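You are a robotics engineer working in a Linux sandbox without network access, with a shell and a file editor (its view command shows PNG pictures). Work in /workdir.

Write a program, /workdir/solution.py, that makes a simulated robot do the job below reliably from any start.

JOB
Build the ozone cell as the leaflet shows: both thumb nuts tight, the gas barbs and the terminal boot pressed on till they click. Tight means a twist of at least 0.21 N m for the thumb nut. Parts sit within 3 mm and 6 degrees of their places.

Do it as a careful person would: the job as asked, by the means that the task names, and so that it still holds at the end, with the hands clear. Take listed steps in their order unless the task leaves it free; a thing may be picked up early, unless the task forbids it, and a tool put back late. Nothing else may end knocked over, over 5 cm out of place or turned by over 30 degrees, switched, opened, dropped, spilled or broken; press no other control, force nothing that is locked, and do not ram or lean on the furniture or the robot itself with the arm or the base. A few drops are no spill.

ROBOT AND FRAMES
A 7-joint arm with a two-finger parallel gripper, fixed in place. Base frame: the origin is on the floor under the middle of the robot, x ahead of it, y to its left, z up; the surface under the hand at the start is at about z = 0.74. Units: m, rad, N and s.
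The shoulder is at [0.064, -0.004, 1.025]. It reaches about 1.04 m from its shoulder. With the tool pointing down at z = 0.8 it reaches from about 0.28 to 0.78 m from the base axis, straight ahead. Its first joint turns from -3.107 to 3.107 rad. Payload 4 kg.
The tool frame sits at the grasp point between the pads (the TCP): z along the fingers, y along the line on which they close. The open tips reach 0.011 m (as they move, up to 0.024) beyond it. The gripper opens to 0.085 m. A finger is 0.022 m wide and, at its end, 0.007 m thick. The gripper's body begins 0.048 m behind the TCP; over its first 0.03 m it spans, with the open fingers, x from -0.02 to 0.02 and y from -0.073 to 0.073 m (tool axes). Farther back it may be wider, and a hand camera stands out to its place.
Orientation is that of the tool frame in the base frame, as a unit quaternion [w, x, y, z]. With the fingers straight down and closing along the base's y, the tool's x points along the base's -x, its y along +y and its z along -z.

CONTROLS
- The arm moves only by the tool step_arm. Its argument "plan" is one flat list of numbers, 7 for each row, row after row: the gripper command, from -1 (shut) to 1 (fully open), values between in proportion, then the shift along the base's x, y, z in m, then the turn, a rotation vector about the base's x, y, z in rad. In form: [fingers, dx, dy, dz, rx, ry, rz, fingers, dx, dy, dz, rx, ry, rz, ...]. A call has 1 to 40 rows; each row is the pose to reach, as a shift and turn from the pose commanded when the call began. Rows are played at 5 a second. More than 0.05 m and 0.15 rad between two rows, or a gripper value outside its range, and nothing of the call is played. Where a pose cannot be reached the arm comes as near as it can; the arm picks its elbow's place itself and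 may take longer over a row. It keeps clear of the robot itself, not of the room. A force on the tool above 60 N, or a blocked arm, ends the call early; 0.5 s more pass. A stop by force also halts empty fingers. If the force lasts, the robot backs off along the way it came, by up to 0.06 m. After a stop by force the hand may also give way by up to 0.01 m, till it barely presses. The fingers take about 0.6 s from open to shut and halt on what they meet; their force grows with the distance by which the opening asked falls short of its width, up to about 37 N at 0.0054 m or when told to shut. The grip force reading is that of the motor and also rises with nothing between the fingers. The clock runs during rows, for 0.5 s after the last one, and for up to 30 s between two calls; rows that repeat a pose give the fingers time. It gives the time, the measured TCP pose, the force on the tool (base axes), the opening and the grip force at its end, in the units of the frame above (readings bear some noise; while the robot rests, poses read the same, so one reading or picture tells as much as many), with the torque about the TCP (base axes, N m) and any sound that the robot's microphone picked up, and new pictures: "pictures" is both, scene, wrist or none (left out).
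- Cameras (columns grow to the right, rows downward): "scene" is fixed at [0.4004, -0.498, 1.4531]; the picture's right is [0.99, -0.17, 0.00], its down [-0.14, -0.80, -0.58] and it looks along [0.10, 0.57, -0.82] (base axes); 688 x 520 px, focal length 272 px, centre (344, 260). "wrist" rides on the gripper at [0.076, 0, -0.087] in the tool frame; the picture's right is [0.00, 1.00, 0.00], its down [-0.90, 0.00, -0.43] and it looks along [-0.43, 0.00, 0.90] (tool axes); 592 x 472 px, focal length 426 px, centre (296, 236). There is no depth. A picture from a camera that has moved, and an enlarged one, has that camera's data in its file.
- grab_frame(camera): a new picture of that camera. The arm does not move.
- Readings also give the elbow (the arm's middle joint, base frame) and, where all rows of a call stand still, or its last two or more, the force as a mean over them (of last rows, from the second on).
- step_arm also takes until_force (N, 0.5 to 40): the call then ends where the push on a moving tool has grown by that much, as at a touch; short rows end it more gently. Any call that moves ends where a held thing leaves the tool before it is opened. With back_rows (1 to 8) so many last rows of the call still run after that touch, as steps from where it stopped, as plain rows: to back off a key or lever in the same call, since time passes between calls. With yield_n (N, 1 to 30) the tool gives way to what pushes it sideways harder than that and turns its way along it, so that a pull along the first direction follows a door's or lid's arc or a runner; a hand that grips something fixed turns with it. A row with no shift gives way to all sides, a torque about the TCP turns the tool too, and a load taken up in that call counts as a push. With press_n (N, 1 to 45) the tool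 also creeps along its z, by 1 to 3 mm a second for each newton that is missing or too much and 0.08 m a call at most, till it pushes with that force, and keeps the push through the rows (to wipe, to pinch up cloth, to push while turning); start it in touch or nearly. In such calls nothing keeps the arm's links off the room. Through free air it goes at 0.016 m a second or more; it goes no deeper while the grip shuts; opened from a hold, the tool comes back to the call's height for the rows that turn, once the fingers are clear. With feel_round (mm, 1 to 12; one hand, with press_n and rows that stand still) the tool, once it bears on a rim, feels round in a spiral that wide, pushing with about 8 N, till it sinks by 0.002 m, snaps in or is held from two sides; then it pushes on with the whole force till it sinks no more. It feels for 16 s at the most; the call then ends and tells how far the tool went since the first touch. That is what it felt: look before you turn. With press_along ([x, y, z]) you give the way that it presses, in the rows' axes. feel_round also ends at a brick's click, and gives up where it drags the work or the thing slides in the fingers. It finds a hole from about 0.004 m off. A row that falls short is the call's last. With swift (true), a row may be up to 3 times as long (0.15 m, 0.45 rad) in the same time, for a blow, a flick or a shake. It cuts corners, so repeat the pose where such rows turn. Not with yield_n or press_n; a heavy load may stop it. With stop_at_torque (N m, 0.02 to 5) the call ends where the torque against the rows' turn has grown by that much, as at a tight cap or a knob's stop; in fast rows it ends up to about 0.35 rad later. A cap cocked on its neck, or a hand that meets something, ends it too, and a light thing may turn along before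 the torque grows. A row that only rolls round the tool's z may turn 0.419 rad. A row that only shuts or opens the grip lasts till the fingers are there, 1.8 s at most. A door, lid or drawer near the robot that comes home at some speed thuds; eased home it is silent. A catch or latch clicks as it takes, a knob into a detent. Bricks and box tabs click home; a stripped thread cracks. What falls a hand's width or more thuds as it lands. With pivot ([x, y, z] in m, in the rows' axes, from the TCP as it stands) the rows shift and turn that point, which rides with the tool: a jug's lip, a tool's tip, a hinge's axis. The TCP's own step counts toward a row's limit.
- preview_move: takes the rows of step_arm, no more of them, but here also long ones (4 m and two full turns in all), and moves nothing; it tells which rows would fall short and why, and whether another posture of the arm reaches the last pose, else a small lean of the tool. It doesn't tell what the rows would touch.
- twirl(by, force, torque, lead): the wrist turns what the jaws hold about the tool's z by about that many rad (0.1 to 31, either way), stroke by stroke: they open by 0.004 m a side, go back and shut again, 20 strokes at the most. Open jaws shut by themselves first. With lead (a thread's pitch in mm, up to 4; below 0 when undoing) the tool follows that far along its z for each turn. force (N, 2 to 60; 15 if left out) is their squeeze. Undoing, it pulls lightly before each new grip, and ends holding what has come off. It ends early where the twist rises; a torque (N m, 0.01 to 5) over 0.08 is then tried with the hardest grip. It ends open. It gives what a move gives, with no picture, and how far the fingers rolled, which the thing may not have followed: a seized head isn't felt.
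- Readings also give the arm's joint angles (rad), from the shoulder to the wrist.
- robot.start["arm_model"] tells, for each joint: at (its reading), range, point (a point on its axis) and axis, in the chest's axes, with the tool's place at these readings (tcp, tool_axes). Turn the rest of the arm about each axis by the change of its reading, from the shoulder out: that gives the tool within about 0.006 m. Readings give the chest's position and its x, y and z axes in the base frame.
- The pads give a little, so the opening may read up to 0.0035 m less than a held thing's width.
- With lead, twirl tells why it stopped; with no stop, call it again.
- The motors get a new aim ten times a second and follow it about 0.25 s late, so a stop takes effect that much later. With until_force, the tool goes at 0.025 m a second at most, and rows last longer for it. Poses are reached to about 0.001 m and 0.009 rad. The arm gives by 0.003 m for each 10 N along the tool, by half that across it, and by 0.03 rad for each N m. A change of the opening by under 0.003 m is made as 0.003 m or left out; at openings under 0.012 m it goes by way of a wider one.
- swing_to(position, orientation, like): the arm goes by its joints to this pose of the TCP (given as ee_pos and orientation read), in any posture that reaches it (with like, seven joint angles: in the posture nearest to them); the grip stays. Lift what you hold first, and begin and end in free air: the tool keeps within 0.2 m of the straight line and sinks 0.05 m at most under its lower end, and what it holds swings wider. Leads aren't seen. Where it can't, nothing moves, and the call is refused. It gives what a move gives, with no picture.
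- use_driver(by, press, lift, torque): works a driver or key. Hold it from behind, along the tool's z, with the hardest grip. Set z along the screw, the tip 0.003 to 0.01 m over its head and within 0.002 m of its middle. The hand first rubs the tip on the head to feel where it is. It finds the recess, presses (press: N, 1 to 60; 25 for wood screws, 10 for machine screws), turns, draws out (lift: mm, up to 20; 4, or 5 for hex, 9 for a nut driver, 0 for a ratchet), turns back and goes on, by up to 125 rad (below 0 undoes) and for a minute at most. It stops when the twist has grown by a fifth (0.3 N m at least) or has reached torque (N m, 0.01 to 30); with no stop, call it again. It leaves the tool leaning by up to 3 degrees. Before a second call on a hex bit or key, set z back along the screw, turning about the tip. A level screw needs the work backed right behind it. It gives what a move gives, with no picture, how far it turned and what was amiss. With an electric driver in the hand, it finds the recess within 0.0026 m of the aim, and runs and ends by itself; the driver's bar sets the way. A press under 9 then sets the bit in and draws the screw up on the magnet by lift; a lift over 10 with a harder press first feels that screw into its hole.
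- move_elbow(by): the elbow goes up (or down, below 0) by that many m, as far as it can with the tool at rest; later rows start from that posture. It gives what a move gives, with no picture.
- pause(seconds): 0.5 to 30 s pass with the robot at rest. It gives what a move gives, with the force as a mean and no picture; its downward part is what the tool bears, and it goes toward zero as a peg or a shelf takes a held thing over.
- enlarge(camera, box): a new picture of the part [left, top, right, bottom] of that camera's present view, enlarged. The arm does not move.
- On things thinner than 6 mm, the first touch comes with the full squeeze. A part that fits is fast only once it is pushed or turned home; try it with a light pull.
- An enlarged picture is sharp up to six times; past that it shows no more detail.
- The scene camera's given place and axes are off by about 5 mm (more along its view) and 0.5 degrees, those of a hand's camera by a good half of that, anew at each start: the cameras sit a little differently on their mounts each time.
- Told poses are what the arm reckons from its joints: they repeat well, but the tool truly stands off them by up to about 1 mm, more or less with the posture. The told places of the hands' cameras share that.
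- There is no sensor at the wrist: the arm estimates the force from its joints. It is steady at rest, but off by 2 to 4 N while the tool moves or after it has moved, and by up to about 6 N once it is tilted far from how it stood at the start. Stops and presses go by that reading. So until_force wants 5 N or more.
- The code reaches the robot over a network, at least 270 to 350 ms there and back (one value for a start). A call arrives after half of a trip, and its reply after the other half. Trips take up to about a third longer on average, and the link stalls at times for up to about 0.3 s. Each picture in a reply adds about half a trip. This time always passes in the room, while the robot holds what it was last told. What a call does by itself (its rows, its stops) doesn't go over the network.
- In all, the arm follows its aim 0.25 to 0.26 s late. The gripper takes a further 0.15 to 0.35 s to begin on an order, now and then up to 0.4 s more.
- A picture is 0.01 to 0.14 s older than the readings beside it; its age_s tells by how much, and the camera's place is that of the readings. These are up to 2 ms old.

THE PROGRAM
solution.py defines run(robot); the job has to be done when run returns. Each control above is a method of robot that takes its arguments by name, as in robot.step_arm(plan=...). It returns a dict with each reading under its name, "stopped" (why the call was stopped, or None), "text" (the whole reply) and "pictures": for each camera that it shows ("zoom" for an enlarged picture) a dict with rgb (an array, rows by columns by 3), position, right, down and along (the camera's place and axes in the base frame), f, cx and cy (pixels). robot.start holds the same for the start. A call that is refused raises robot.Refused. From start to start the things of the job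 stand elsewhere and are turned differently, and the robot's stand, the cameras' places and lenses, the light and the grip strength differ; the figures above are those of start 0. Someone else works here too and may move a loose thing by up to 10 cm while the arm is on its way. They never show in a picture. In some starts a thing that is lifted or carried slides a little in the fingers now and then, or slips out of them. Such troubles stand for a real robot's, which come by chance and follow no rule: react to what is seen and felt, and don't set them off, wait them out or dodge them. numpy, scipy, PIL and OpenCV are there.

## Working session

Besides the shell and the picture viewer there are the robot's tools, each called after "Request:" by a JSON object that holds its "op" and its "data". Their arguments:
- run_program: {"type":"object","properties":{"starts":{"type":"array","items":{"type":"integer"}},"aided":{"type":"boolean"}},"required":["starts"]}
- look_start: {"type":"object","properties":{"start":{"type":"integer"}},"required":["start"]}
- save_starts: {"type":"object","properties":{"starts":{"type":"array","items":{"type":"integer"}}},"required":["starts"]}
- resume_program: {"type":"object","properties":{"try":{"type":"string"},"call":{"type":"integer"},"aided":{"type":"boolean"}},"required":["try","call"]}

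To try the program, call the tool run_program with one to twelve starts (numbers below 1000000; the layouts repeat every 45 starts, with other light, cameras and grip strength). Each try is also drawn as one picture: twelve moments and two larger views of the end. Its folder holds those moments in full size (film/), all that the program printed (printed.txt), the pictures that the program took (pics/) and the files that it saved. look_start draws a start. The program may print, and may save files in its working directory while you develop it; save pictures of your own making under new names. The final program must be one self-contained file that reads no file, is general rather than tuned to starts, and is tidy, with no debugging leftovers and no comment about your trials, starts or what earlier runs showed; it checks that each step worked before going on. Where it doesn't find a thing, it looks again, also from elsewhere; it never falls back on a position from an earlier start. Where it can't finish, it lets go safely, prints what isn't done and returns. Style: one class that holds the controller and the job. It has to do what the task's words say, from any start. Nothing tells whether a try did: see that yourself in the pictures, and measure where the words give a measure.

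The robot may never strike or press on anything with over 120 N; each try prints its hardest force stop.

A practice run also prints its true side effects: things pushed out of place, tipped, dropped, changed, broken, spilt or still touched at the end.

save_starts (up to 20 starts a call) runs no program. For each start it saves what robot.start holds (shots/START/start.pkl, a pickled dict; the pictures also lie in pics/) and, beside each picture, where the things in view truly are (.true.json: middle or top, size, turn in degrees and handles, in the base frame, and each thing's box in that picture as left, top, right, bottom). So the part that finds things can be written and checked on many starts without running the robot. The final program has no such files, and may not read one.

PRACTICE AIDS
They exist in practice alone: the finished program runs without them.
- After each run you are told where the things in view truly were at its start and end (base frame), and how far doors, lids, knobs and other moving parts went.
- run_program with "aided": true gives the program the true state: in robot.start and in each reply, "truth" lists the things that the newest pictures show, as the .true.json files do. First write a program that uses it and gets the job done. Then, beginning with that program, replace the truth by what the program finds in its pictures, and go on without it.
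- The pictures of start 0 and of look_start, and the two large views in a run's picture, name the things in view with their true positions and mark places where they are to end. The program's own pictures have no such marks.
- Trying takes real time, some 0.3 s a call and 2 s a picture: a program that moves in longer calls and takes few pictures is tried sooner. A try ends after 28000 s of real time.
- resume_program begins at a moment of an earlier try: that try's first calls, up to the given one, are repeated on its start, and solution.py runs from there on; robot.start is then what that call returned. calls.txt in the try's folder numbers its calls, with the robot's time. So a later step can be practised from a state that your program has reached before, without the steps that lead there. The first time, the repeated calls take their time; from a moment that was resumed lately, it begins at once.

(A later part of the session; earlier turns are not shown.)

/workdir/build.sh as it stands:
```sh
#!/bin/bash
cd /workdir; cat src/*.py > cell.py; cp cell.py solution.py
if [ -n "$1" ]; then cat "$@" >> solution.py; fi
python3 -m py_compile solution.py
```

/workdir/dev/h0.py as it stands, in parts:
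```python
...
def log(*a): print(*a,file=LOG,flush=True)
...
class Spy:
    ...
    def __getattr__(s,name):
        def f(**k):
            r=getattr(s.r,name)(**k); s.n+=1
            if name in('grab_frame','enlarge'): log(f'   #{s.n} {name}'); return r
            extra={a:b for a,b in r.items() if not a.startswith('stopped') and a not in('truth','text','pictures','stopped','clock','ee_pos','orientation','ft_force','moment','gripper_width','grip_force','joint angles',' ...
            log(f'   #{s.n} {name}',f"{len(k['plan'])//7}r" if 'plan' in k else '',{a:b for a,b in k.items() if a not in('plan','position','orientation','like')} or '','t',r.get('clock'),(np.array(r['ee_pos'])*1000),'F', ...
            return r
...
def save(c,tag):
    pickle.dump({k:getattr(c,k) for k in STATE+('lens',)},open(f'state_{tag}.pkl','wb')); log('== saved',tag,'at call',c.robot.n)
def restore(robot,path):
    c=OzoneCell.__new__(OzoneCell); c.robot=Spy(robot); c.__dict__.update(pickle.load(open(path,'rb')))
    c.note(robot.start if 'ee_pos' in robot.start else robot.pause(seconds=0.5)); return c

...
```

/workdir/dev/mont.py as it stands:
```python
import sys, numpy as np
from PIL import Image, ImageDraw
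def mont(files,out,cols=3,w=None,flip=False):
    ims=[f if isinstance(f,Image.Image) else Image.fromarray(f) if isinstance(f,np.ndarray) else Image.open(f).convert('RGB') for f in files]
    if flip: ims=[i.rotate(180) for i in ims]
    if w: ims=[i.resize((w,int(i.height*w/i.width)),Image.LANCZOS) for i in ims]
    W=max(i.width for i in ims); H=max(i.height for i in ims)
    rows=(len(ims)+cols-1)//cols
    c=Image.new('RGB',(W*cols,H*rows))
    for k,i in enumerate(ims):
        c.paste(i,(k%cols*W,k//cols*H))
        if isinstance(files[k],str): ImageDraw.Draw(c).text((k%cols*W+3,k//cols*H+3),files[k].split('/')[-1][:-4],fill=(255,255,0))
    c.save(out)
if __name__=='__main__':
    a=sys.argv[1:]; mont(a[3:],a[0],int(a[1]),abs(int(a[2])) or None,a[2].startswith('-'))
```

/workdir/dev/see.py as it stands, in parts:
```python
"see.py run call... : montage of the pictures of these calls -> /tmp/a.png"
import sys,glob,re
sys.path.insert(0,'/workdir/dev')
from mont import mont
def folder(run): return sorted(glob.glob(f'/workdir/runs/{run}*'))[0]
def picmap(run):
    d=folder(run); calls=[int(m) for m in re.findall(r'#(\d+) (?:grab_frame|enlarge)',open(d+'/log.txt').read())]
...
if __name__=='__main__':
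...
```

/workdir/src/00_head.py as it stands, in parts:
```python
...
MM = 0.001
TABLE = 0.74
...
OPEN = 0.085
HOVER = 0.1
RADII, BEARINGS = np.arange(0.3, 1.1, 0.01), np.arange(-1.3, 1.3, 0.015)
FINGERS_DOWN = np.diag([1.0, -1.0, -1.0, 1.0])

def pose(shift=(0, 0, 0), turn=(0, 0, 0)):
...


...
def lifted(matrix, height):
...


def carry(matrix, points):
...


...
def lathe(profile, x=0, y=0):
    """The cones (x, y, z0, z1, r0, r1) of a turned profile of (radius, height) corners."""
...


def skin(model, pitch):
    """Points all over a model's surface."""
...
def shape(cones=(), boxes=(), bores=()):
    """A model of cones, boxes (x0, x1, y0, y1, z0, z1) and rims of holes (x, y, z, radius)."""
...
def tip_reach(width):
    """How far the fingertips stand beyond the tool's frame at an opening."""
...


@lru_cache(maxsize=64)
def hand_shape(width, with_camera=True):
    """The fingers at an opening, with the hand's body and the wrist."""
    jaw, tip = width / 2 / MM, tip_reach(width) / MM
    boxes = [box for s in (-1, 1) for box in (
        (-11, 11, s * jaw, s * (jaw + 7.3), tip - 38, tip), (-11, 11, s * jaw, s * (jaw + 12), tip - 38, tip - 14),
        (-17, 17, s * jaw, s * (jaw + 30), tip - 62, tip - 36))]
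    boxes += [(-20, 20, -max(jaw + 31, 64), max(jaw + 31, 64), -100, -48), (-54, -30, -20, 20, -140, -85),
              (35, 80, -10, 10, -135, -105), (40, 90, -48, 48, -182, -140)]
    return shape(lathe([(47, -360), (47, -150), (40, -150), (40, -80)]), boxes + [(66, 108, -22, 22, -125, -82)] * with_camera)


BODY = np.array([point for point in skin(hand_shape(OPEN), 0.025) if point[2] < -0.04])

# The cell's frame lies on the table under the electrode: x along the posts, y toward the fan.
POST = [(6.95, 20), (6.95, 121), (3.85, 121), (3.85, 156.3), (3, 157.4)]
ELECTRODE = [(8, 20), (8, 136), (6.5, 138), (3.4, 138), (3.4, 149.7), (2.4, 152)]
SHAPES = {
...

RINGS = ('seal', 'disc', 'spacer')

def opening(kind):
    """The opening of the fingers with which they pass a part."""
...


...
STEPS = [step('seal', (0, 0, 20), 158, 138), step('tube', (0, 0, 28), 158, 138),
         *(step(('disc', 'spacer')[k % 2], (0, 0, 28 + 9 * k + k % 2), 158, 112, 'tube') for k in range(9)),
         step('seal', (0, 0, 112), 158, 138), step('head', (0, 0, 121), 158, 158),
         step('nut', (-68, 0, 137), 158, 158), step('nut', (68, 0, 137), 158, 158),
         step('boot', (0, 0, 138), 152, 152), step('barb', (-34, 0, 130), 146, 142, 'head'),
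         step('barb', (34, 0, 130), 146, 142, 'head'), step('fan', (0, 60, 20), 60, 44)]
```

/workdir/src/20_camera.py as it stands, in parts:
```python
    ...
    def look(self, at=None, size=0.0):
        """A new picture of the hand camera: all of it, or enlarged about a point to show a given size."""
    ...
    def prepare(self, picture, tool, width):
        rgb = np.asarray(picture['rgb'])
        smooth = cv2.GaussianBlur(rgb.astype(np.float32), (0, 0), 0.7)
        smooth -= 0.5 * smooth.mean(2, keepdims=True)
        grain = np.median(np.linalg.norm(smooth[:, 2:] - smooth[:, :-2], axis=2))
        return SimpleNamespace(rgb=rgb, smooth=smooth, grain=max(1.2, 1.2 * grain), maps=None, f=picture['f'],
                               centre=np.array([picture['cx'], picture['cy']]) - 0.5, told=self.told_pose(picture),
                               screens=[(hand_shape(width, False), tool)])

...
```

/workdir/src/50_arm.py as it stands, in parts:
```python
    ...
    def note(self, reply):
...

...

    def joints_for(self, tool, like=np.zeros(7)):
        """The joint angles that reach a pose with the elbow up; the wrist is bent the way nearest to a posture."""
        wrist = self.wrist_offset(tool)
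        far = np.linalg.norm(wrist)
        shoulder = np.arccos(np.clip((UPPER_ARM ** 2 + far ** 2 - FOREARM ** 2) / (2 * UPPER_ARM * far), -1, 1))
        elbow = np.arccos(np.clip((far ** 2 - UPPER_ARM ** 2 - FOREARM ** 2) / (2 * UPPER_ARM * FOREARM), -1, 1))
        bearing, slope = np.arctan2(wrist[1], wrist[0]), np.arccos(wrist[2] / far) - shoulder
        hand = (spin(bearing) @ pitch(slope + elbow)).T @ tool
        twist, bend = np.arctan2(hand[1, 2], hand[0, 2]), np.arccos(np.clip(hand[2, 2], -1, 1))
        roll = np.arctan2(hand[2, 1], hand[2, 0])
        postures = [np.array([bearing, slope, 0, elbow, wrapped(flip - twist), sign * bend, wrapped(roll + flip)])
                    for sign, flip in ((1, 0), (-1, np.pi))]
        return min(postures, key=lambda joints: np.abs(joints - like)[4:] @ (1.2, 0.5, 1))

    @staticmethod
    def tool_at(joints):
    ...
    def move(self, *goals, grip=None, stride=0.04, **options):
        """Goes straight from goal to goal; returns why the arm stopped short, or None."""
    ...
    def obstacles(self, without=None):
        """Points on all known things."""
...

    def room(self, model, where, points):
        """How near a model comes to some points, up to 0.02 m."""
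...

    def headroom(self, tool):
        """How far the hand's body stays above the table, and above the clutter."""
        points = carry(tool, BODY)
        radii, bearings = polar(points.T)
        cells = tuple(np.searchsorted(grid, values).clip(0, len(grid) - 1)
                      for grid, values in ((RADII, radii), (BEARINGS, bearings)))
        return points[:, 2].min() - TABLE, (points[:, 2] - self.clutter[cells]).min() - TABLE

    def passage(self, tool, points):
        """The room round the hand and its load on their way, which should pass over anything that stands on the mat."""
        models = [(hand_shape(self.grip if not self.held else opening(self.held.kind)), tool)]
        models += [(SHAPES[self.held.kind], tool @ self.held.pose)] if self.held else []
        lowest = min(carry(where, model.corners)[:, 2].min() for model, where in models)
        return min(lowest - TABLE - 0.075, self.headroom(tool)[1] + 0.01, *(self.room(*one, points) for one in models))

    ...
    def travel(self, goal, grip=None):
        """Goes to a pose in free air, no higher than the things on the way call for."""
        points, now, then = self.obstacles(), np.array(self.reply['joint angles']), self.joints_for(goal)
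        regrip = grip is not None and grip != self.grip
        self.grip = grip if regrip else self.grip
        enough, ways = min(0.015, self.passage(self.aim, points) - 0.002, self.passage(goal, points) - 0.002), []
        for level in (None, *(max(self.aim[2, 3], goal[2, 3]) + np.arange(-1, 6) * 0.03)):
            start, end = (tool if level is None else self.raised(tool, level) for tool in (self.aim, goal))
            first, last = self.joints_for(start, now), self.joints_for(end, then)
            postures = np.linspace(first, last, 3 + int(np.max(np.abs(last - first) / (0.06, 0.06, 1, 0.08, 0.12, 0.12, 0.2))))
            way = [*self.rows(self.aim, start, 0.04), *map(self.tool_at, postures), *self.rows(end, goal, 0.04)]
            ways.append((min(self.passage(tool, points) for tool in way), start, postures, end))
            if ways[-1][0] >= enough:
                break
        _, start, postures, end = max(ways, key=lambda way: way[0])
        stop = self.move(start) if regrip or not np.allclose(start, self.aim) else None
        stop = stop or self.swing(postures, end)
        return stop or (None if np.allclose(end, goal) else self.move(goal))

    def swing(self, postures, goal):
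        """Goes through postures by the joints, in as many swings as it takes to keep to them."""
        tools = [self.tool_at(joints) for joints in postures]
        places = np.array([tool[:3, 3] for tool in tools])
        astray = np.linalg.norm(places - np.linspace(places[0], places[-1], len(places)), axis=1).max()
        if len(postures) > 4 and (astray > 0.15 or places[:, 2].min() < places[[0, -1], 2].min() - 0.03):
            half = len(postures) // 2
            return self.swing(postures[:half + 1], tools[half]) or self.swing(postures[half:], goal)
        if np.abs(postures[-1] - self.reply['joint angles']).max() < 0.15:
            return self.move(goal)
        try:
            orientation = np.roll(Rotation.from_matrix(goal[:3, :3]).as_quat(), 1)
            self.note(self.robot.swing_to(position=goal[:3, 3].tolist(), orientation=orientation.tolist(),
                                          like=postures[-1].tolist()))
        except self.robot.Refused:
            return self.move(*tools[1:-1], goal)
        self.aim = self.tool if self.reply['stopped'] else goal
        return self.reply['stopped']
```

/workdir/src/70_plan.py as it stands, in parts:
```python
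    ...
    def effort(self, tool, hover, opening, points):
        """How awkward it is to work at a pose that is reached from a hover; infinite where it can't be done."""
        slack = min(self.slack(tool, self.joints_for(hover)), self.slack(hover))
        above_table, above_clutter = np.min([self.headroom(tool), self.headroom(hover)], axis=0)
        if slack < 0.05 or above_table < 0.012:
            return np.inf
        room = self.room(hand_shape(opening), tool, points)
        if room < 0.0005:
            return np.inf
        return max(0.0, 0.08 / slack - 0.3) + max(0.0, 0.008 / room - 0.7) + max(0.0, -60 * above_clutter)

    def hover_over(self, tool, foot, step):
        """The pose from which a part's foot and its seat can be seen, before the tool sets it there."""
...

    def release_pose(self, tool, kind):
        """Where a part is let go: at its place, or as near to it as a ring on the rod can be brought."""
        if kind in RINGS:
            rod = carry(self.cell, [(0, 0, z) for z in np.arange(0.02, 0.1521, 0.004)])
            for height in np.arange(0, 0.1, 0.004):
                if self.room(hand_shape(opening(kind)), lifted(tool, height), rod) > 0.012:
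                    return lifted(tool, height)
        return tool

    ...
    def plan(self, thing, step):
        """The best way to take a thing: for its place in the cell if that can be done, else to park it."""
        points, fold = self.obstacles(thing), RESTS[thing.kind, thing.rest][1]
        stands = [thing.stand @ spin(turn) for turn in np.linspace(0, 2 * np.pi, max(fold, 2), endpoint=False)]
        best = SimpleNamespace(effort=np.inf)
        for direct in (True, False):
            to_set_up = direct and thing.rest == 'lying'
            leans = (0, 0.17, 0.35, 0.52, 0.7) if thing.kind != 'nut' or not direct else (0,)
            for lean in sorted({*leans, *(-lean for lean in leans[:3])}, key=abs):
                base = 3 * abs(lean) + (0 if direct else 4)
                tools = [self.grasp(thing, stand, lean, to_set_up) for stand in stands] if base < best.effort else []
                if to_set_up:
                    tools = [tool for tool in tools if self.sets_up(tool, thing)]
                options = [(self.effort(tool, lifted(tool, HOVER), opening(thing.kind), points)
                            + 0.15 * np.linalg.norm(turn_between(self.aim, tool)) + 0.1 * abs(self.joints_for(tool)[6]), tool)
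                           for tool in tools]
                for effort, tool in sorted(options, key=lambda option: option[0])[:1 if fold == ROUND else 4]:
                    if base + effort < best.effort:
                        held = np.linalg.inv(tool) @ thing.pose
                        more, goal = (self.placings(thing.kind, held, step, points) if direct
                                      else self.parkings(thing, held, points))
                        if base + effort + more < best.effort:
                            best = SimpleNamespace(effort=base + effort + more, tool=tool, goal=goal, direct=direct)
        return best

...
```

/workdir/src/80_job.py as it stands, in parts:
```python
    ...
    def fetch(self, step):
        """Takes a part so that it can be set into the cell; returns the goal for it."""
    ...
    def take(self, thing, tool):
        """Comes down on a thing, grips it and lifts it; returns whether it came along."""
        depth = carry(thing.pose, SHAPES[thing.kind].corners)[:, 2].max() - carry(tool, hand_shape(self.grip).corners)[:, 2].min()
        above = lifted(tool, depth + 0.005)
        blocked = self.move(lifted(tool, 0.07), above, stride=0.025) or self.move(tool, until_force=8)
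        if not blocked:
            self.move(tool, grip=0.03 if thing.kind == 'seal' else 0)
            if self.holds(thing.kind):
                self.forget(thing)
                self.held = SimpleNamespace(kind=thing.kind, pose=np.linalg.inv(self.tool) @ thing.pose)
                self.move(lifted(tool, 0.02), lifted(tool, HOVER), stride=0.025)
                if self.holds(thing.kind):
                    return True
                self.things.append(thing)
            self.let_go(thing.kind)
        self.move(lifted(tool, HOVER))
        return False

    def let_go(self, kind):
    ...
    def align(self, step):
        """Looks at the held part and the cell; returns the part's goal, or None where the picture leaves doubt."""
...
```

View /tmp/a.png

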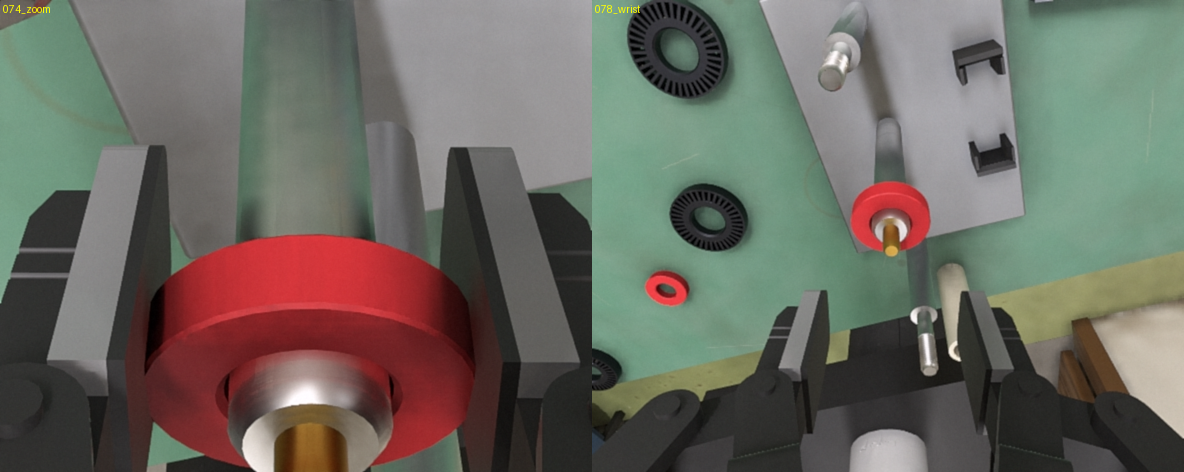

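```bash
cd /workdir
python3 - <<'E'
p='/workdir/src/00_head.py'; s=open(p).read()
a=s.index("@lru_cache"); b=s.index("# The cell's frame lies")
s=s[:a]+'''@lru_cache(maxsize=64)
def fingers(width):
    """The model of the fingers and their links at an opening."""
    jaw, tip = width / 2 / MM, tip_reach(width) / MM
    return shape(boxes=[box for s in (-1, 1) for box in (
        (-11, 11, s * jaw, s * (jaw + 7.3), tip - 38, tip), (-11, 11, s * jaw, s * (jaw + 12), tip - 38, tip - 14),
        (-17, 17, s * jaw, s * (jaw + 30), tip - 62, tip - 36))])


# The hand's body with the wrist, and its camera, in the tool's frame.
BODY = shape(lathe([(47, -360), (47, -150), (40, -150), (40, -80)]),
             [(-20, 20, -66, 66, -100, -48), (-54, -30, -20, 20, -140, -85), (35, 80, -10, 10, -135, -105),
              (40, 90, -48, 48, -182, -140)])
CAMERA = shape(boxes=[(66, 108, -22, 22, -125, -82)])
BODY_SKIN = np.vstack([skin(BODY, 0.025), skin(CAMERA, 0.025)])

'''+s[b:]
s=s.replace("RINGS = ('seal', 'disc', 'spacer')","RINGS = ('disc', 'spacer')")
open(p,'w').write(s)
p='/workdir/src/20_camera.py'; s=open(p).read()
s=s.replace("[(hand_shape(width, False), tool)]","[(fingers(width), tool), (BODY, tool)]")
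open(p,'w').write(s)
p='/workdir/src/50_arm.py'; s=open(p).read()
s=s.replace("carry(tool, BODY)","carry(tool, BODY_SKIN)")
s=s.replace("models = [(hand_shape(self.grip if not self.held else opening(self.held.kind)), tool)]","models = [(fingers(opening(self.held.kind) if self.held else self.grip), tool), (BODY, tool), (CAMERA, tool)]")
open(p,'w').write(s)
p='/workdir/src/70_plan.py'; s=open(p).read()
s=s.replace("""        room = self.room(hand_shape(opening), tool, points)
        if room < 0.0005:
            return np.inf
        return max(0.0, 0.08 / slack - 0.3) + max(0.0, 0.008 / room - 0.7) + max(0.0, -60 * above_clutter)
""","""        tips = carry(tool, fingers(opening).corners)[:, 2].min()
        rooms = np.array([self.room(fingers(opening), tool, points[points[:, 2] > tips - 0.001]),
                          *(self.room(model, tool, points) - 0.005 for model in (BODY, CAMERA))])
        if rooms.min() < 0.0005:
            return np.inf
        return max(0.0, 0.08 / slack - 0.3) + np.sum((0.008 / rooms - 0.7).clip(0)) + max(0.0, -60 * above_clutter)
""")
s=s.replace("if self.room(hand_shape(opening(kind)), lifted(tool, height), rod) > 0.012:","if min(self.room(model, lifted(tool, height), rod) for model in (BODY, CAMERA)) > 0.013:")
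s=s.replace("leans = (0, 0.17, 0.35, 0.52, 0.7) if","leans = (0, 0.17, 0.35, 0.52, 0.7, 0.85, 1.0) if")
open(p,'w').write(s)
p='/workdir/src/80_job.py'; s=open(p).read()
s=s.replace("hand_shape(self.grip)","fingers(self.grip)")
s+='''
    def foot(self):
        return (self.tool @ self.held.pose)[2, 3]

    def enter(self, step, goal):
        """Brings the held part down until it has entered its seat; returns the tool's pose for its place, or None."""
        tool = goal @ np.linalg.inv(self.held.pose)
        to_bite = step.bite - goal[2, 3]
        self.move(pose((0, 0, self.aim[2, 3] - tool[2, 3])) @ tool, lifted(tool, to_bite + 0.004), stride=0.02)
        for x, y in NUDGES:
            tried = pose((x, y, 0)) @ tool
            if x or y:
                self.move(lifted(tried, to_bite + 0.002))
            self.move(lifted(tried, to_bite - 0.007), until_force=5)
            if self.foot() < step.bite - 0.004:
                return tried
        return None
'''
open(p,'w').write(s)
p='/workdir/src/00_head.py'; s=open(p).read()
s=s.replace("HOVER = 0.1\n","HOVER = 0.1\nNUDGES = [(0, 0)] + [(r * np.cos(2.4 * k), r * np.sin(2.4 * k)) for k, r in enumerate(np.linspace(0.5, 1.3, 7) * MM)]\n")
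open(p,'w').write(s)
E
cat > dev/t1.py <<'E'
def run(robot):
    c=restore(robot,'/workdir/runs/011_start2/state_survey.pkl')
    for k,step in enumerate(STEPS[:6]):
        goal=c.fetch(step)
        c.travel(c.hover_over(goal@np.linalg.inv(c.held.pose),goal[2,3],step)); save(c,f'hover{k}')
        goal=c.align(step); tool=c.enter(step,goal); log('foot',foot(c))
        if tool is None: c.look(); return
        rel=c.release_pose(tool,step.kind); log('release height',rel[2,3]-tool[2,3])
        if step.kind=='seal': c.move(c.aim,grip=0)
        st=c.move(lifted(rel,-0.003 if step.kind not in RINGS else 0),until_force=35 if step.kind=='seal' else 10); log('foot',foot(c))
        c.move(c.aim,c.aim,c.aim); c.look()
        c.let_go(step.kind); c.built.append(SimpleNamespace(kind=step.kind,place=np.linalg.inv(c.cell)@goal,meant=np.linalg.inv(c.cell)@goal))
        c.move(lifted(tool,0.18-goal[2,3]+TABLE)); c.look(); save(c,f'done{k}')
        if step.kind=='seal' and st: return
E
./build.sh dev/h0.py dev/t1.py; cd dev; python3 t_prof.py | head -19 | cut -c1-170
```

```text
seal 3.04 True 49 [ 0.61  0.93  0.    1.98 -2.54 -1.03  0.17] [ 0.29  0.89  0.    1.95 -2.12 -0.98  0.35] 0.77
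tube 1.64 True 10 [-0.32  0.39  0.    2.29  0.29  0.56  0.85] [-0.31  0.6   0.    1.72  0.    0.99 -0.  ] 0.52
disc 0.37 True 0 [0.35 0.91 0.   1.39 0.   0.84 1.74] [-0.31  0.62  0.    1.96  0.    0.56 -0.  ] 0.11
spacer 0.35 True 0 [ 0.45  0.73  0.    1.83 -0.    0.58  1.64] [-0.31  0.6   0.    1.95  0.    0.59 -0.  ] 0.1
disc 0.24 True 0 [0.08 0.63 0.   2.13 0.   0.37 2.01] [-0.31  0.59  0.    1.95  0.    0.61 -0.  ] 0.07
spacer 0.18 True 0 [ 0.65  0.78  0.    1.71 -0.    0.65  1.44] [-0.31  0.56  0.    1.94  0.    0.64 -0.  ] 0.07
disc 0.41 True 0 [-0.03  0.77  0.    1.75  0.    0.62  2.13] [-0.31  0.55  0.    1.93  0.    0.66 -0.  ] 0.09
spacer 0.41 True 0 [-0.13  0.91  0.    1.38  0.    0.85  2.23] [-0.31  0.52  0.    1.92  0.    0.7  -0.  ] 0.09
disc 0.22 True 0 [0.78 0.61 0.   2.21 0.   0.32 1.32] [-0.31  0.51  0.    1.92  0.    0.71 -0.  ] 0.07
spacer 0.23 True 0 [ 0.14  0.91  0.    1.4  -0.    0.84  1.96] [-0.31  0.49  0.    1.9   0.    0.75 -0.  ] 0.07
disc 0.15 True 0 [0.61 0.92 0.   1.39 0.   0.84 1.48] [-0.31  0.48  0.    1.9   0.    0.77 -0.  ] 0.07
seal 0.28 True 0 [0.32 0.59 0.   2.25 0.   0.3  1.78] [-0.31  0.45  0.    1.88  0.    0.81 -0.  ] 0.07
head 0.37 True 0 [-0.62  0.86  0.    1.51 -0.    0.77  1.98] [-0.31  0.44  0.    1.87  0.    0.84  0.26] 0.01
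nut 0.25 True 0 [-0.24  1.03  0.    1.08  0.    1.03  2.33] [-0.27  0.53  0.    1.61  0.    1.   -0.04] 0.07
nut 0.34 True 0 [-1.    0.76  0.    1.74 -0.    0.64  2.57] [-0.36  0.28  0.    2.04  0.    0.83  0.05] 0.07
boot 0.88 True 10 [-0.49  1.18  0.    0.77  0.08  1.05  2.66] [ 0.53  0.97  0.    2.08 -1.9  -1.43  0.09] 0.02
barb 1.52 True 10 [-0.91  0.93  0.    1.34 -0.03  1.03 -0.13] [ 0.42  1.01  0.    1.71 -2.07 -1.6   0.37] 0.05
barb 3.65 True 20 [-0.28  1.09  0.    1.01  0.34  0.81  2.16] [ 0.55  0.77  0.    2.21 -1.96 -1.28  0.17] 0.05
fan 1.09 True 10 [-0.96  0.92  0.    1.23 -0.09  0.84 -2.65] [-0.55  0.63  0.    1.79 -0.2   0.81 -0.92] 0.05
```

Request:
{"op": "resume_program", "data": {"try": "011_start2", "call": 22}}

```text
start 2: the program ran to its end; ended at 252 s after 116 calls; force stops 0; side effects: none; picture: runs/014_start2/film.png
truly, at the start (base frame, m): cell base middle [0.453, -0.141, 0.819], turned 178.0 degrees; tube seal middle [0.371, 0.101, 0.744], turned -75.0 degrees; tube seal middle [0.331, -0.004, 0.744], turned 104.0 degrees; ceramic tube middle [0.307, -0.135, 0.782], turned 131.0 degrees; cooling disc middle [0.535, -0.018, 0.745], turned 23.0 degrees; cell spacer middle [0.468, 0.195, 0.744], turned 151.0 degrees; cooling disc middle [0.523, 0.324, 0.745], turned -162.0 degrees; cell spacer middle [0.446, 0.292, 0.744], turned -148.0 degrees; cooling disc middle [0.593, 0.192, 0.745], turned 142.0 degrees; cell spacer middle [0.619, 0.078, 0.744], turned 162.0 degrees; cooling disc middle [0.303, 0.236, 0.745], turned 140.0 degrees; cell spacer middle [0.625, -0.076, 0.744], turned 108.0 degrees; cooling disc middle [0.423, 0.029, 0.745], turned 66.0 degrees; cell head middle [0.501, -0.314, 0.75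], turned -101.0 degrees; cell fan middle [0.45, -0.518, 0.77], turned -120.0 degrees; thumb nut middle [0.321, -0.405, 0.747], turned 82.0 degrees
truly, at the end (base frame, m): cell base middle [0.453, -0.141, 0.819], turned 178.0 degrees; tube seal middle [0.371, 0.101, 0.744], turned -75.0 degrees; ceramic tube middle [0.453, -0.126, 0.811], turned 142.0 degrees; cooling disc middle [0.454, -0.125, 0.792], turned 25.0 degrees; cell spacer middle [0.468, 0.195, 0.744], turned 151.0 degrees; cooling disc middle [0.523, 0.324, 0.745], turned -162.0 degrees; cell spacer middle [0.446, 0.292, 0.744], turned -148.0 degrees; cooling disc middle [0.593, 0.192, 0.745], turned 142.0 degrees; cell spacer middle [0.453, -0.126, 0.801], turned 157.0 degrees; cooling disc middle [0.303, 0.236, 0.745], turned 140.0 degrees; cell spacer middle [0.454, -0.126, 0.783], turned 107.0 degrees; cooling disc middle [0.454, -0.126, 0.774], turned 59.0 degrees; cell head middle [0.501, -0.314, 0.75], turned -101.0 degrees; cell fan middle [0.45, -0.518, 0.77], turned -120.0 degrees; thumb nut middle [0.321, -0.405, 0.747], turned 82.0 degrees; gas barb middle [0.375, -0.397, 0.748], turned -56.0 degrees
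```

```bash
cd /workdir && grep -v -e grab_frame -e ^observe -e ^plan runs/014*/log.txt | cut -c1-150 | head -120
```

```text
   #1 step_arm 1r  t 55.3 [ 450.5 -122.5  980.2] F [1. 0. 1.] w 0.042 0.1  
   #2 swing_to   t 60.3 [ 722.5   49.8 1040.9] F [4. 1. 0.] w 0.042 0.0  
   #3 swing_to   t 65.0 [334.1   9.3 949.8] F [ 1. -2.  2.] w 0.042 0.1  
   #4 step_arm 3r  t 66.5 [334.9   9.2 864.6] F [ 1. -0.  2.] w 0.042 0.1  
confirm (seal/u[332.  -1.]s1.80) -> seal/u[331.  -3.]s1.90 0.2s
   #6 step_arm 5r  t 69.8 [333.7   8.2 775.2] F [ 1. -2.  2.] w 0.042 0.1  
   #7 step_arm 1r {'until_force': 8} t 71.1 [334.    7.4 764.6] F [ 2. -3.  2.] w 0.042 0.1  
   #8 step_arm 1r  t 72.4 [334.1   7.5 764.8] F [ 2. -3.  2.] w 0.0324 6.1  
   #9 step_arm 5r  t 74.4 [333.9   8.  865.1] F [ 1. -0. -0.] w 0.0324 6.6  
take (seal/u[331.  -3.]s1.90 T[334.2   7.8 765.1]) -> True 0.0s
   #10 step_arm 3r  t 76.3 [333.9   8.  973. ] F [ 2. -2.  1.] w 0.0324 5.7  
   #11 step_arm 21r  t 81.9 [646.2 282.5 971.8] F [ 2.  0. -1.] w 0.0324 6.3  
   #12 swing_to   t 86.6 [488.1 188.2 869.9] F [ 0.  3. -2.] w 0.0324 6.1  
   #13 swing_to   t 90.5 [454.3 -83.4 972.7] F [ 1. -2.  1.] w 0.0324 6.0  
   #14 step_arm 1r  t 91.6 [454.7 -83.5 942.2] F [2. 0. 2.] w 0.0324 6.7  
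== saved hover0 at call 14
      fit ['seal'] d [-0.32  0.18 -0.5  -3.35  0.16 -0.01] 0.86
      fit ['seal'] d [-0.18 -0.22 -0.03 -3.04  0.13 -0.02] 0.86
      fit ['base'] d [ 0.45 -0.74  0.14  0.   -0.02  0.08] 0.68
align (seal) -> T[ 453.3 -125.1  760.1] 0.3s
   #16 step_arm 4r  t 94.0 [ 454.  -115.3  908. ] F [ 2. -1.  2.] w 0.0332 8.4  
   #17 step_arm 1r {'until_force': 5} t 95.7 [ 453.8 -115.9  899.7] F [ 4. -1.  2.] w 0.034 10.8 stopped in row 1: the force on the tool changed by as
foot 133.8
release height 0.0
   #18 step_arm 1r  t 97.1 [ 453.8 -115.9  899.7] F [ 3. -1.  2.] w 0.034 30.3  
   #19 step_arm 3r {'until_force': 35} t 102.6 [ 454.1 -116.1  788. ] F [-1. -1. 14.] w 0.034 30.4  
foot 22.0
   #20 step_arm 3r  t 104.1 [ 454.2 -116.   787.9] F [-1. -1. 14.] w 0.034 29.9  
   #22 step_arm 1r  t 106.5 [ 454.1 -116.   787.9] F [ 1. -1.  3.] w 0.042 0.0  
   #23 step_arm 5r  t 108.5 [ 453.9 -115.4  945.9] F [ 1. -1.  0.] w 0.042 0.1  
== saved done0 at call 24
   #25 step_arm 1r  t 111.0 [ 454.  -115.3  945.4] F [ 1. -1.  0.] w 0.032 0.0  
   #26 swing_to   t 118.8 [ 308.3 -136.8  946.1] F [ 2. -0. -1.] w 0.032 0.1  
   #27 step_arm 1r  t 119.8 [ 308.1 -136.4  927. ] F [ 1. -1.  2.] w 0.032 0.0  
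confirm (tube/u[ 306. -135.]s1.87) -> tube/u[ 307. -134.]s1.90 0.2s
   #29 step_arm 4r  t 122.7 [ 308.2 -135.2  853.2] F [ 2. -1.  1.] w 0.032 0.0  
   #30 step_arm 1r {'until_force': 8} t 124.6 [ 308.4 -135.3  826.8] F [2. 0. 2.] w 0.032 0.0  
   #31 step_arm 1r  t 126.1 [ 308.6 -135.4  827.2] F [ 2. -0.  2.] w 0.0236 31.4  
   #32 step_arm 5r  t 128.0 [ 308.3 -135.5  927.6] F [ 1.  1. -2.] w 0.0236 32.2  
take (tube/u[ 307. -134.]s1.90 T[ 308.7 -135.1  827. ]) -> True 0.0s
   #33 step_arm 2r  t 129.5 [ 308.5 -135.2 1005.5] F [ 1. -1. -1.] w 0.0236 32.1  
   #34 swing_to   t 131.4 [ 427.3 -116.7 1005.1] F [-2. -0. -0.] w 0.0236 31.9  
== saved hover1 at call 34
      fit ['tube'] d [-0.11  0.27  0.01 -0.47  0.56  0.  ] 0.9
      fit ['tube'] d [ 0.43 -0.3   0.69 -0.36  0.26  0.  ] 0.9
      fit ['base'] d [-0.66  0.57  0.08 -0.   -0.   -0.06] 0.72
align (tube) -> T[ 452.7 -124.5  768.2] 0.3s
   #36 step_arm 4r  t 133.9 [ 454.4 -126.6  968.3] F [ 0. -1.  1.] w 0.0236 32.3  
   #37 step_arm 1r {'until_force': 5} t 135.2 [ 454.2 -126.2  958.2] F [-1.  1.  1.] w 0.0236 32.0  
foot 131.0
release height 0.0
   #38 step_arm 3r {'until_force': 10} t 140.3 [ 455.1 -126.   857. ] F [-1. -1. 10.] w 0.0236 32.0  
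foot 29.8
   #39 step_arm 3r  t 141.8 [ 455.2 -126.   856.9] F [-1. -1. 10.] w 0.0236 32.0  
   #41 step_arm 1r  t 144.0 [ 455.  -125.9  856.8] F [-0. -1.  1.] w 0.0324 0.1  
   #42 step_arm 4r  t 145.7 [ 454.8 -126.1 1007.1] F [ 1. -0. -0.] w 0.0328 0.1  
== saved done1 at call 43
   #44 step_arm 1r  t 147.8 [ 454.8 -126.2 1006.7] F [ 1. -0. -0.] w 0.0644 0.2  
   #45 swing_to   t 150.9 [423.9  30.8 861.9] F [ 1. -1. -0.] w 0.0644 0.1  
confirm (disc/u[423.  31.]s1.74) -> disc/u[422.  30.]s1.78 0.2s
   #47 step_arm 5r  t 153.6 [422.4  30.3 771.8] F [ 0. -1.  0.] w 0.0644 0.1  
   #48 step_arm 1r {'until_force': 8} t 154.8 [422.2  30.2 761.2] F [-1. -0.  2.] w 0.0644 0.1  
   #49 step_arm 1r  t 157.0 [422.   30.2 761.4] F [-0. -0.  2.] w 0.0552 31.9  
   #50 step_arm 5r  t 158.9 [421.8  30.1 861.6] F [ 2. -1. -2.] w 0.0552 31.9  
take (disc/u[422.  30.]s1.78 T[422.2  30.2 761.4]) -> True 0.0s
   #51 swing_to   t 160.9 [ 423.8 -115.5  940.2] F [ 1.  1. -1.] w 0.0552 31.7  
== saved hover2 at call 51
      fit ['disc'] d [-0.85  0.06 -1.   -0.03 -0.3   0.  ] 0.42
      fit ['disc'] d [-0.72  0.37 -0.82  0.12  0.44 -0.  ] 0.68
      fit ['base'] d [ 0.21  0.2   0.01 -0.   -0.    0.01] 0.69
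      fit ['tube'] d [ 0.4   0.07 -0.02  0.14  0.05 -0.  ] 0.8
align (disc) -> T[ 453.3 -124.4  768.2] 0.4s
   #53 step_arm 6r  t 163.8 [ 453.8 -125.9  879.7] F [ 0. -0. -0.] w 0.0552 31.1  
   #54 step_arm 1r {'until_force': 5} t 165.1 [ 453.4 -125.9  868.3] F [ 2. -0.  2.] w 0.0552 32.0  
foot 104.6
release height 0.06799999999999995
   #55 step_arm 1r {'until_force': 10} t 166.3 [ 453.3 -125.8  859.6] F [1. 1. 0.] w 0.0552 31.6  
foot 95.9
   #56 step_arm 3r  t 167.8 [ 453.4 -125.8  860. ] F [1. 1. 0.] w 0.0552 31.2  
   #58 step_arm 1r  t 169.8 [ 453.4 -125.8  860. ] F [1. 1. 1.] w 0.0644 0.1  
   #59 step_arm 3r  t 171.3 [ 453.4 -126.   944. ] F [ 2. -2. -0.] w 0.0644 0.1  
== saved done2 at call 60
   #61 step_arm 1r  t 173.6 [ 453.5 -126.   943.7] F [ 2. -1. -1.] w 0.0464 0.0  
   #62 swing_to   t 176.0 [624.1 -74.4 913.2] F [-0. -0. -0.] w 0.0464 0.0  
   #63 step_arm 2r  t 177.3 [624.1 -75.1 864.2] F [ 2. -0.  2.] w 0.0464 0.0  
confirm (spacer/u[624. -75.]s1.76) -> spacer/u[625. -75.]s1.84 0.2s
   #65 step_arm 5r  t 179.9 [624.5 -74.7 774.2] F [0. 0. 1.] w 0.0464 0.0  
   #66 step_arm 1r {'until_force': 8} t 181.2 [624.3 -74.8 764.2] F [-0. -1.  2.] w 0.0464 0.1  
   #67 step_arm 1r  t 183.2 [624.4 -74.8 764.7] F [-0. -1.  2.] w 0.038 31.8  
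   #68 step_arm 5r  t 185.2 [624.3 -74.6 864.9] F [ 2.  0. -2.] w 0.038 32.3  
take (spacer/u[625. -75.]s1.84 T[624.8 -74.8 764.4]) -> True 0.0s
   #69 step_arm 2r  t 186.6 [624.7 -74.8 942.8] F [ 0. -2. -2.] w 0.038 32.0  
   #70 swing_to   t 189.4 [ 424.  -115.4  942.9] F [ 3.  0. -0.] w 0.038 31.5  
== saved hover3 at call 70
      fit ['spacer'] d [-0.57  1.   -1.09  0.28  1.4   0.  ] 0.69
      fit ['spacer'] d [-0.29  0.26 -0.03  0.35  1.62  0.  ] 0.68
      fit ['base'] d [-0.08 -0.16  0.08 -0.   -0.   -0.01] 0.69
      fit ['tube'] d [-0.7  -0.13  0.03  0.01 -0.14 -0.  ] 0.9
align (spacer) -> T[ 452.5 -124.7  778.3] 0.3s
   #72 step_arm 6r  t 192.3 [ 451.7 -125.8  881.2] F [ 0. -0.  2.] w 0.038 31.7  
   #73 step_arm 1r {'until_force': 5} t 193.6 [ 452.  -125.9  870.7] F [1. 0. 1.] w 0.038 32.1  
foot 104.9
release height 0.05600000000000005
   #74 step_arm 1r {'until_force': 10} t 194.9 [ 451.4 -125.6  860.1] F [ 2. -2.  1.] w 0.038 32.0  
foot 94.3
   #75 step_arm 3r  t 196.3 [ 451.6 -125.7  860.4] F [ 2. -2.  1.] w 0.038 31.7  
   #77 step_arm 1r  t 198.4 [ 451.6 -125.7  860.4] F [ 2. -2.  1.] w 0.0468 0.1  
   #78 step_arm 3r  t 200.0 [ 451.7 -125.5  946.5] F [ 1. -0. -1.] w 0.0468 0.2  
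== saved done3 at call 79
   #80 step_arm 1r  t 202.1 [ 451.7 -125.3  945.9] F [ 1. -0. -1.] w 0.0648 0.1  
   #81 swing_to   t 203.9 [534.6 -16.1 915.4] F [-1. -1.  0.] w 0.0648 0.0  
   #82 step_arm 2r  t 205.1 [535.4 -16.1 861.5] F [-1. -0.  1.] w 0.0648 0.1  
confirm (disc/u[535. -16.]s1.63) -> disc/u[535. -16.]s1.78 0.1s
   #84 step_arm 5r  t 207.7 [534.3 -15.9 772.2] F [1. 1. 1.] w 0.0648 0.1  
   #85 step_arm 1r {'until_force': 8} t 209.0 [534.2 -15.8 761.7] F [ 1. -1.  1.] w 0.0648 0.0  
   #86 step_arm 1r  t 211.0 [534.3 -15.8 761.8] F [ 1. -1.  1.] w 0.0552 32.1  
   #87 step_arm 5r  t 212.9 [534.5 -16.  862. ] F [ 1.  0. -2.] w 0.0552 31.7  
take (disc/u[535. -16.]s1.78 T[534.6 -16.  761.4]) -> True 0.0s
   #88 step_arm 2r  t 214.3 [534.2 -15.8 911.1] F [ 0.  0. -1.] w 0.0552 31.8  
   #89 swing_to   t 216.2 [ 423.9 -115.3  940.8] F [ 2.  1. -1.] w 0.0552 31.6  
```

```bash
cd /workdir && python3 - <<'E'
p='/workdir/src/50_arm.py'; s=open(p).read()
s=s.replace("""        return min(postures, key=lambda joints: np.abs(joints - like)[4:] @ (1.2, 0.5, 1))
""","""        return min(postures, key=lambda joints: np.abs(joints - like)[4:] @ (1.2, 0.5, 1)
                   + wary * max(0.0, np.abs(joints[[4, 6]]).max() - 2.7))
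""").replace("def joints_for(self, tool, like=np.zeros(7)):","def joints_for(self, tool, like=np.zeros(7), wary=0.0):")
s=s.replace("points, now, then = self.obstacles(), np.array(self.reply['joint angles']), self.joints_for(goal)","points, now = self.obstacles(), np.array(self.reply['joint angles'])\n        then = self.joints_for(goal, now, wary=50)")
a=s.index("        if len(postures) > 4 and (astray")
s=s[:a]+'''        if np.abs(postures[-1] - self.reply['joint angles']).max() < 0.15:
            return self.move(goal)
        if len(postures) < 5 or astray < 0.15 and places[:, 2].min() > places[[0, -1], 2].min() - 0.03:
            try:
                orientation = np.roll(Rotation.from_matrix(goal[:3, :3]).as_quat(), 1)
                self.note(self.robot.swing_to(position=goal[:3, 3].tolist(), orientation=orientation.tolist(),
                                              like=postures[-1].tolist()))
                self.aim = self.tool if self.reply['stopped'] else goal
                return self.reply['stopped']
            except self.robot.Refused:
                if len(postures) < 5:
                    return self.move(*tools[1:-1], goal)
        half = len(postures) // 2
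        return self.swing(postures[:half + 1], tools[half]) or self.swing(postures[half:], goal)
'''
open(p,'w').write(s)
p='/workdir/dev/h0.py'; s=open(p).read()
s=s.replace("r=getattr(s.r,name)(**k); s.n+=1","""s.n+=1
            try: r=getattr(s.r,name)(**k)
            except s.Refused as e: log(f'   #{s.n} {name} REFUSED',e,np.round(k.get('like',0),2)); raise""")
s=s.replace("(r['stopped'] or '')[:110],extra or '')","(r['stopped'] or '')[:110],extra or '',(np.array(r['joint angles']),np.round(k['like'],2)) if 'like' in k and abs(np.array(r['joint angles'])-k['like']).max()>0.2 else '')")
open(p,'w').write(s)
E
cat > dev/t1.py <<'E'
def run(robot):
    c=restore(robot,'/workdir/runs/014_start2/state_done5.pkl')
    for k,step in list(enumerate(STEPS))[6:14]:
        goal=c.fetch(step)
        c.travel(c.hover_over(goal@np.linalg.inv(c.held.pose),goal[2,3],step)); save(c,f'hover{k}')
        goal=c.align(step)
        if step.kind=='nut': save(c,'nut'); return
        tool=c.enter(step,goal); log('foot',foot(c))
        if tool is None: c.look(); return
        rel=c.release_pose(tool,step.kind); log('release height',rel[2,3]-tool[2,3])
        if step.kind=='seal': c.move(c.aim,grip=0)
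        st=c.move(lifted(rel,-0.009 if step.kind=='seal' else -0.003 if step.kind not in RINGS else 0),until_force=30 if step.kind=='seal' else 10); log('foot',foot(c))
        c.let_go(step.kind); c.built.append(SimpleNamespace(kind=step.kind,place=np.linalg.inv(c.cell)@goal,meant=np.linalg.inv(c.cell)@goal))
        c.move(lifted(tool,0.18-goal[2,3]+TABLE)); c.look(); save(c,f'done{k}')
E
./build.sh dev/h0.py dev/t1.py; tail -2 runs/014*/calls.txt
```

```text
136 251.7 s step_arm
137 252.0 s grab_frame
```

Request:
{"op": "resume_program", "data": {"try": "014_start2", "call": 137}}

```text
start 2: the program crashed; ended at 292 s after 24 calls; force stops 0; side effects: none; picture: runs/015_start2/film.png
truly, at the start (base frame, m): cell base middle [0.453, -0.141, 0.819], turned 178.0 degrees; tube seal middle [0.371, 0.101, 0.744], turned -75.0 degrees; tube seal middle [0.331, -0.004, 0.744], turned 104.0 degrees; ceramic tube middle [0.307, -0.135, 0.782], turned 131.0 degrees; cooling disc middle [0.535, -0.018, 0.745], turned 23.0 degrees; cell spacer middle [0.468, 0.195, 0.744], turned 151.0 degrees; cooling disc middle [0.523, 0.324, 0.745], turned -162.0 degrees; cell spacer middle [0.446, 0.292, 0.744], turned -148.0 degrees; cooling disc middle [0.593, 0.192, 0.745], turned 142.0 degrees; cell spacer middle [0.619, 0.078, 0.744], turned 162.0 degrees; cooling disc middle [0.303, 0.236, 0.745], turned 140.0 degrees; cell spacer middle [0.625, -0.076, 0.744], turned 108.0 degrees; cooling disc middle [0.423, 0.029, 0.745], turned 66.0 degrees; cell head middle [0.501, -0.314, 0.75], turned -101.0 degrees; cell fan middle [0.45, -0.518, 0.77], turned -120.0 degrees; thumb nut middle [0.321, -0.405, 0.747], turned 82.0 degrees
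truly, at the end (base frame, m): cell base middle [0.453, -0.141, 0.819], turned 178.0 degrees; tube seal middle [0.371, 0.101, 0.744], turned -75.0 degrees; tube seal middle [0.454, -0.126, 0.765], turned 116.0 degrees; ceramic tube middle [0.454, -0.126, 0.811], turned 144.0 degrees; cooling disc middle [0.453, -0.126, 0.792], turned 25.0 degrees; cell spacer middle [0.468, 0.195, 0.744], turned 151.0 degrees; cooling disc middle [0.523, 0.324, 0.745], turned -162.0 degrees; cell spacer middle [0.49, 0.007, 0.744], turned -153.0 degrees; cooling disc middle [0.453, -0.126, 0.81], turned 144.0 degrees; cell spacer middle [0.454, -0.126, 0.801], turned 157.0 degrees; cooling disc middle [0.303, 0.236, 0.745], turned 140.0 degrees; cell spacer middle [0.453, -0.126, 0.783], turned 107.0 degrees; cooling disc middle [0.454, -0.126, 0.774], turned 56.0 degrees; cell head middle [0.501, -0.314, 0.75], turned -101.0 degrees; cell fan middle [0.45, -0.518, 0.77], turned -120.0 degrees; thumb nut middle [0.321, -0.405, 0.747], turned 82.0 degrees
Traceback (most recent call last):
  File "solution.py", line 1070, in run
    tool=c.enter(step,goal); log('foot',foot(c))
  File "solution.py", line 1000, in enter
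    tool = goal @ np.linalg.inv(self.held.pose)
           ~~~~~^~~~~~~~~~~~~~~~~~~~~~~~~~~~~~~
ValueError: matmul: Input operand 0 does not have enough dimensions (has 0, gufunc core with signature (n?,k),(k,m?)->(n?,m?) requires 1)
```

```bash
cd /workdir && grep -e fit -e foot -e stopped -e saved -e REFUSED -e '^take' -e "until_force': [0-9]*}.*" runs/015*/log.txt | grep -v "force': 8" | cut -c1-150 | head -120; tail -2 runs/015*/calls.txt
```

```text
take (disc/u[592. 193.]s1.74 T[592.3 193.4 761.3]) -> True 0.0s
== saved hover6 at call 8
      fit ['disc'] d [-0.29  0.28 -0.48 -0.15 -0.61  0.  ] 0.4
      fit ['disc'] d [-0.74  0.21 -0.85  0.09  0.54  0.  ] 0.57
      fit ['base'] d [-0.09  0.1   0.03 -0.   -0.01  0.01] 0.7
      fit ['tube'] d [-0.17 -0.22  0.02 -0.   -0.01 -0.  ] 0.83
   #11 step_arm 1r {'until_force': 5} t 271.0 [ 452.6 -125.4  868.7] F [ 2. -1.  0.] w 0.0556 31.7   
foot 104.3
   #12 step_arm 1r {'until_force': 10} t 272.2 [ 452.8 -125.6  860.3] F [ 0. -1.  1.] w 0.0556 31.8   
foot 95.9
== saved done6 at call 15
take (spacer/u[445. 293.]s1.75 T[445.5 292.8 764.5]) -> True 0.0s
== saved hover7 at call 23
      fit ['spacer'] d [-0.1   0.04  0.22 -0.11 -0.37 -0.  ] 0.07
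      fit ['spacer'] d [-0.67  0.12  0.28  0.08  0.13 -0.  ] 0.14
      fit ['base'] d [-1.03  0.14  0.12 -0.    0.01 -0.09] 0.81
      fit ['tube'] d [0. 0. 0. 0. 0. 0.] 0.0
160 291.5 s swing_to
161 291.8 s grab_frame
```

```bash
cd /workdir && tail -18 runs/015*/log.txt | cut -c1-250; python3 dev/see.py 015
```

```text
   #17 swing_to   t 280.9 [446.1 293.7 864.7] F [ 1. -2.  0.] w 0.0464 0.1   
   #18 grab_frame
observe  -> (disc/u[522. 325.]s1.78 spacer/u[445. 293.]s1.75 spacer/u[467. 197.]s1.74) 0.2s
confirm (spacer/u[446. 294.]s1.75) -> spacer/u[445. 293.]s1.75 0.2s
plan (spacer/u[445. 293.]s1.75 spacer) -> plan(0.28 direct=True lean=0) 0.1s
   #19 step_arm 5r  t 283.6 [444.4 292.7 774.2] F [ 0. -1.  0.] w 0.0464 0.0   
   #20 step_arm 1r {'until_force': 8} t 284.8 [445.4 293.1 764.5] F [ 1. -0.  1.] w 0.0464 0.1   
   #21 step_arm 1r  t 286.8 [445.5 293.  764.5] F [ 1. -0.  1.] w 0.0368 31.8   
   #22 step_arm 5r  t 288.6 [445.  292.7 865.5] F [ 2. -0. -2.] w 0.0368 31.7   
take (spacer/u[445. 293.]s1.75 T[445.5 292.8 764.5]) -> True 0.0s
   #23 swing_to   t 291.5 [480.5  15.4 918.5] F [ 0. -0.  1.] w 0.0 23.8 the held thing left the tool; the commanded pose is now the measured one {'heard': 'thud'} (array([ 0.05,  0.41,  0.03,  1.79, -0.02,  0.95, -0.31]), array([-0.31,  0.29,  0.  ,
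== saved hover7 at call 23
   #24 grab_frame
      fit ['spacer'] d [-0.1   0.04  0.22 -0.11 -0.37 -0.  ] 0.07
      fit ['spacer'] d [-0.67  0.12  0.28  0.08  0.13 -0.  ] 0.14
      fit ['base'] d [-1.03  0.14  0.12 -0.    0.01 -0.09] 0.81
      fit ['tube'] d [0. 0. 0. 0. 0. 0.] 0.0
align (spacer) -> None 0.2s
[3, 9, 15, 18, 24]
```

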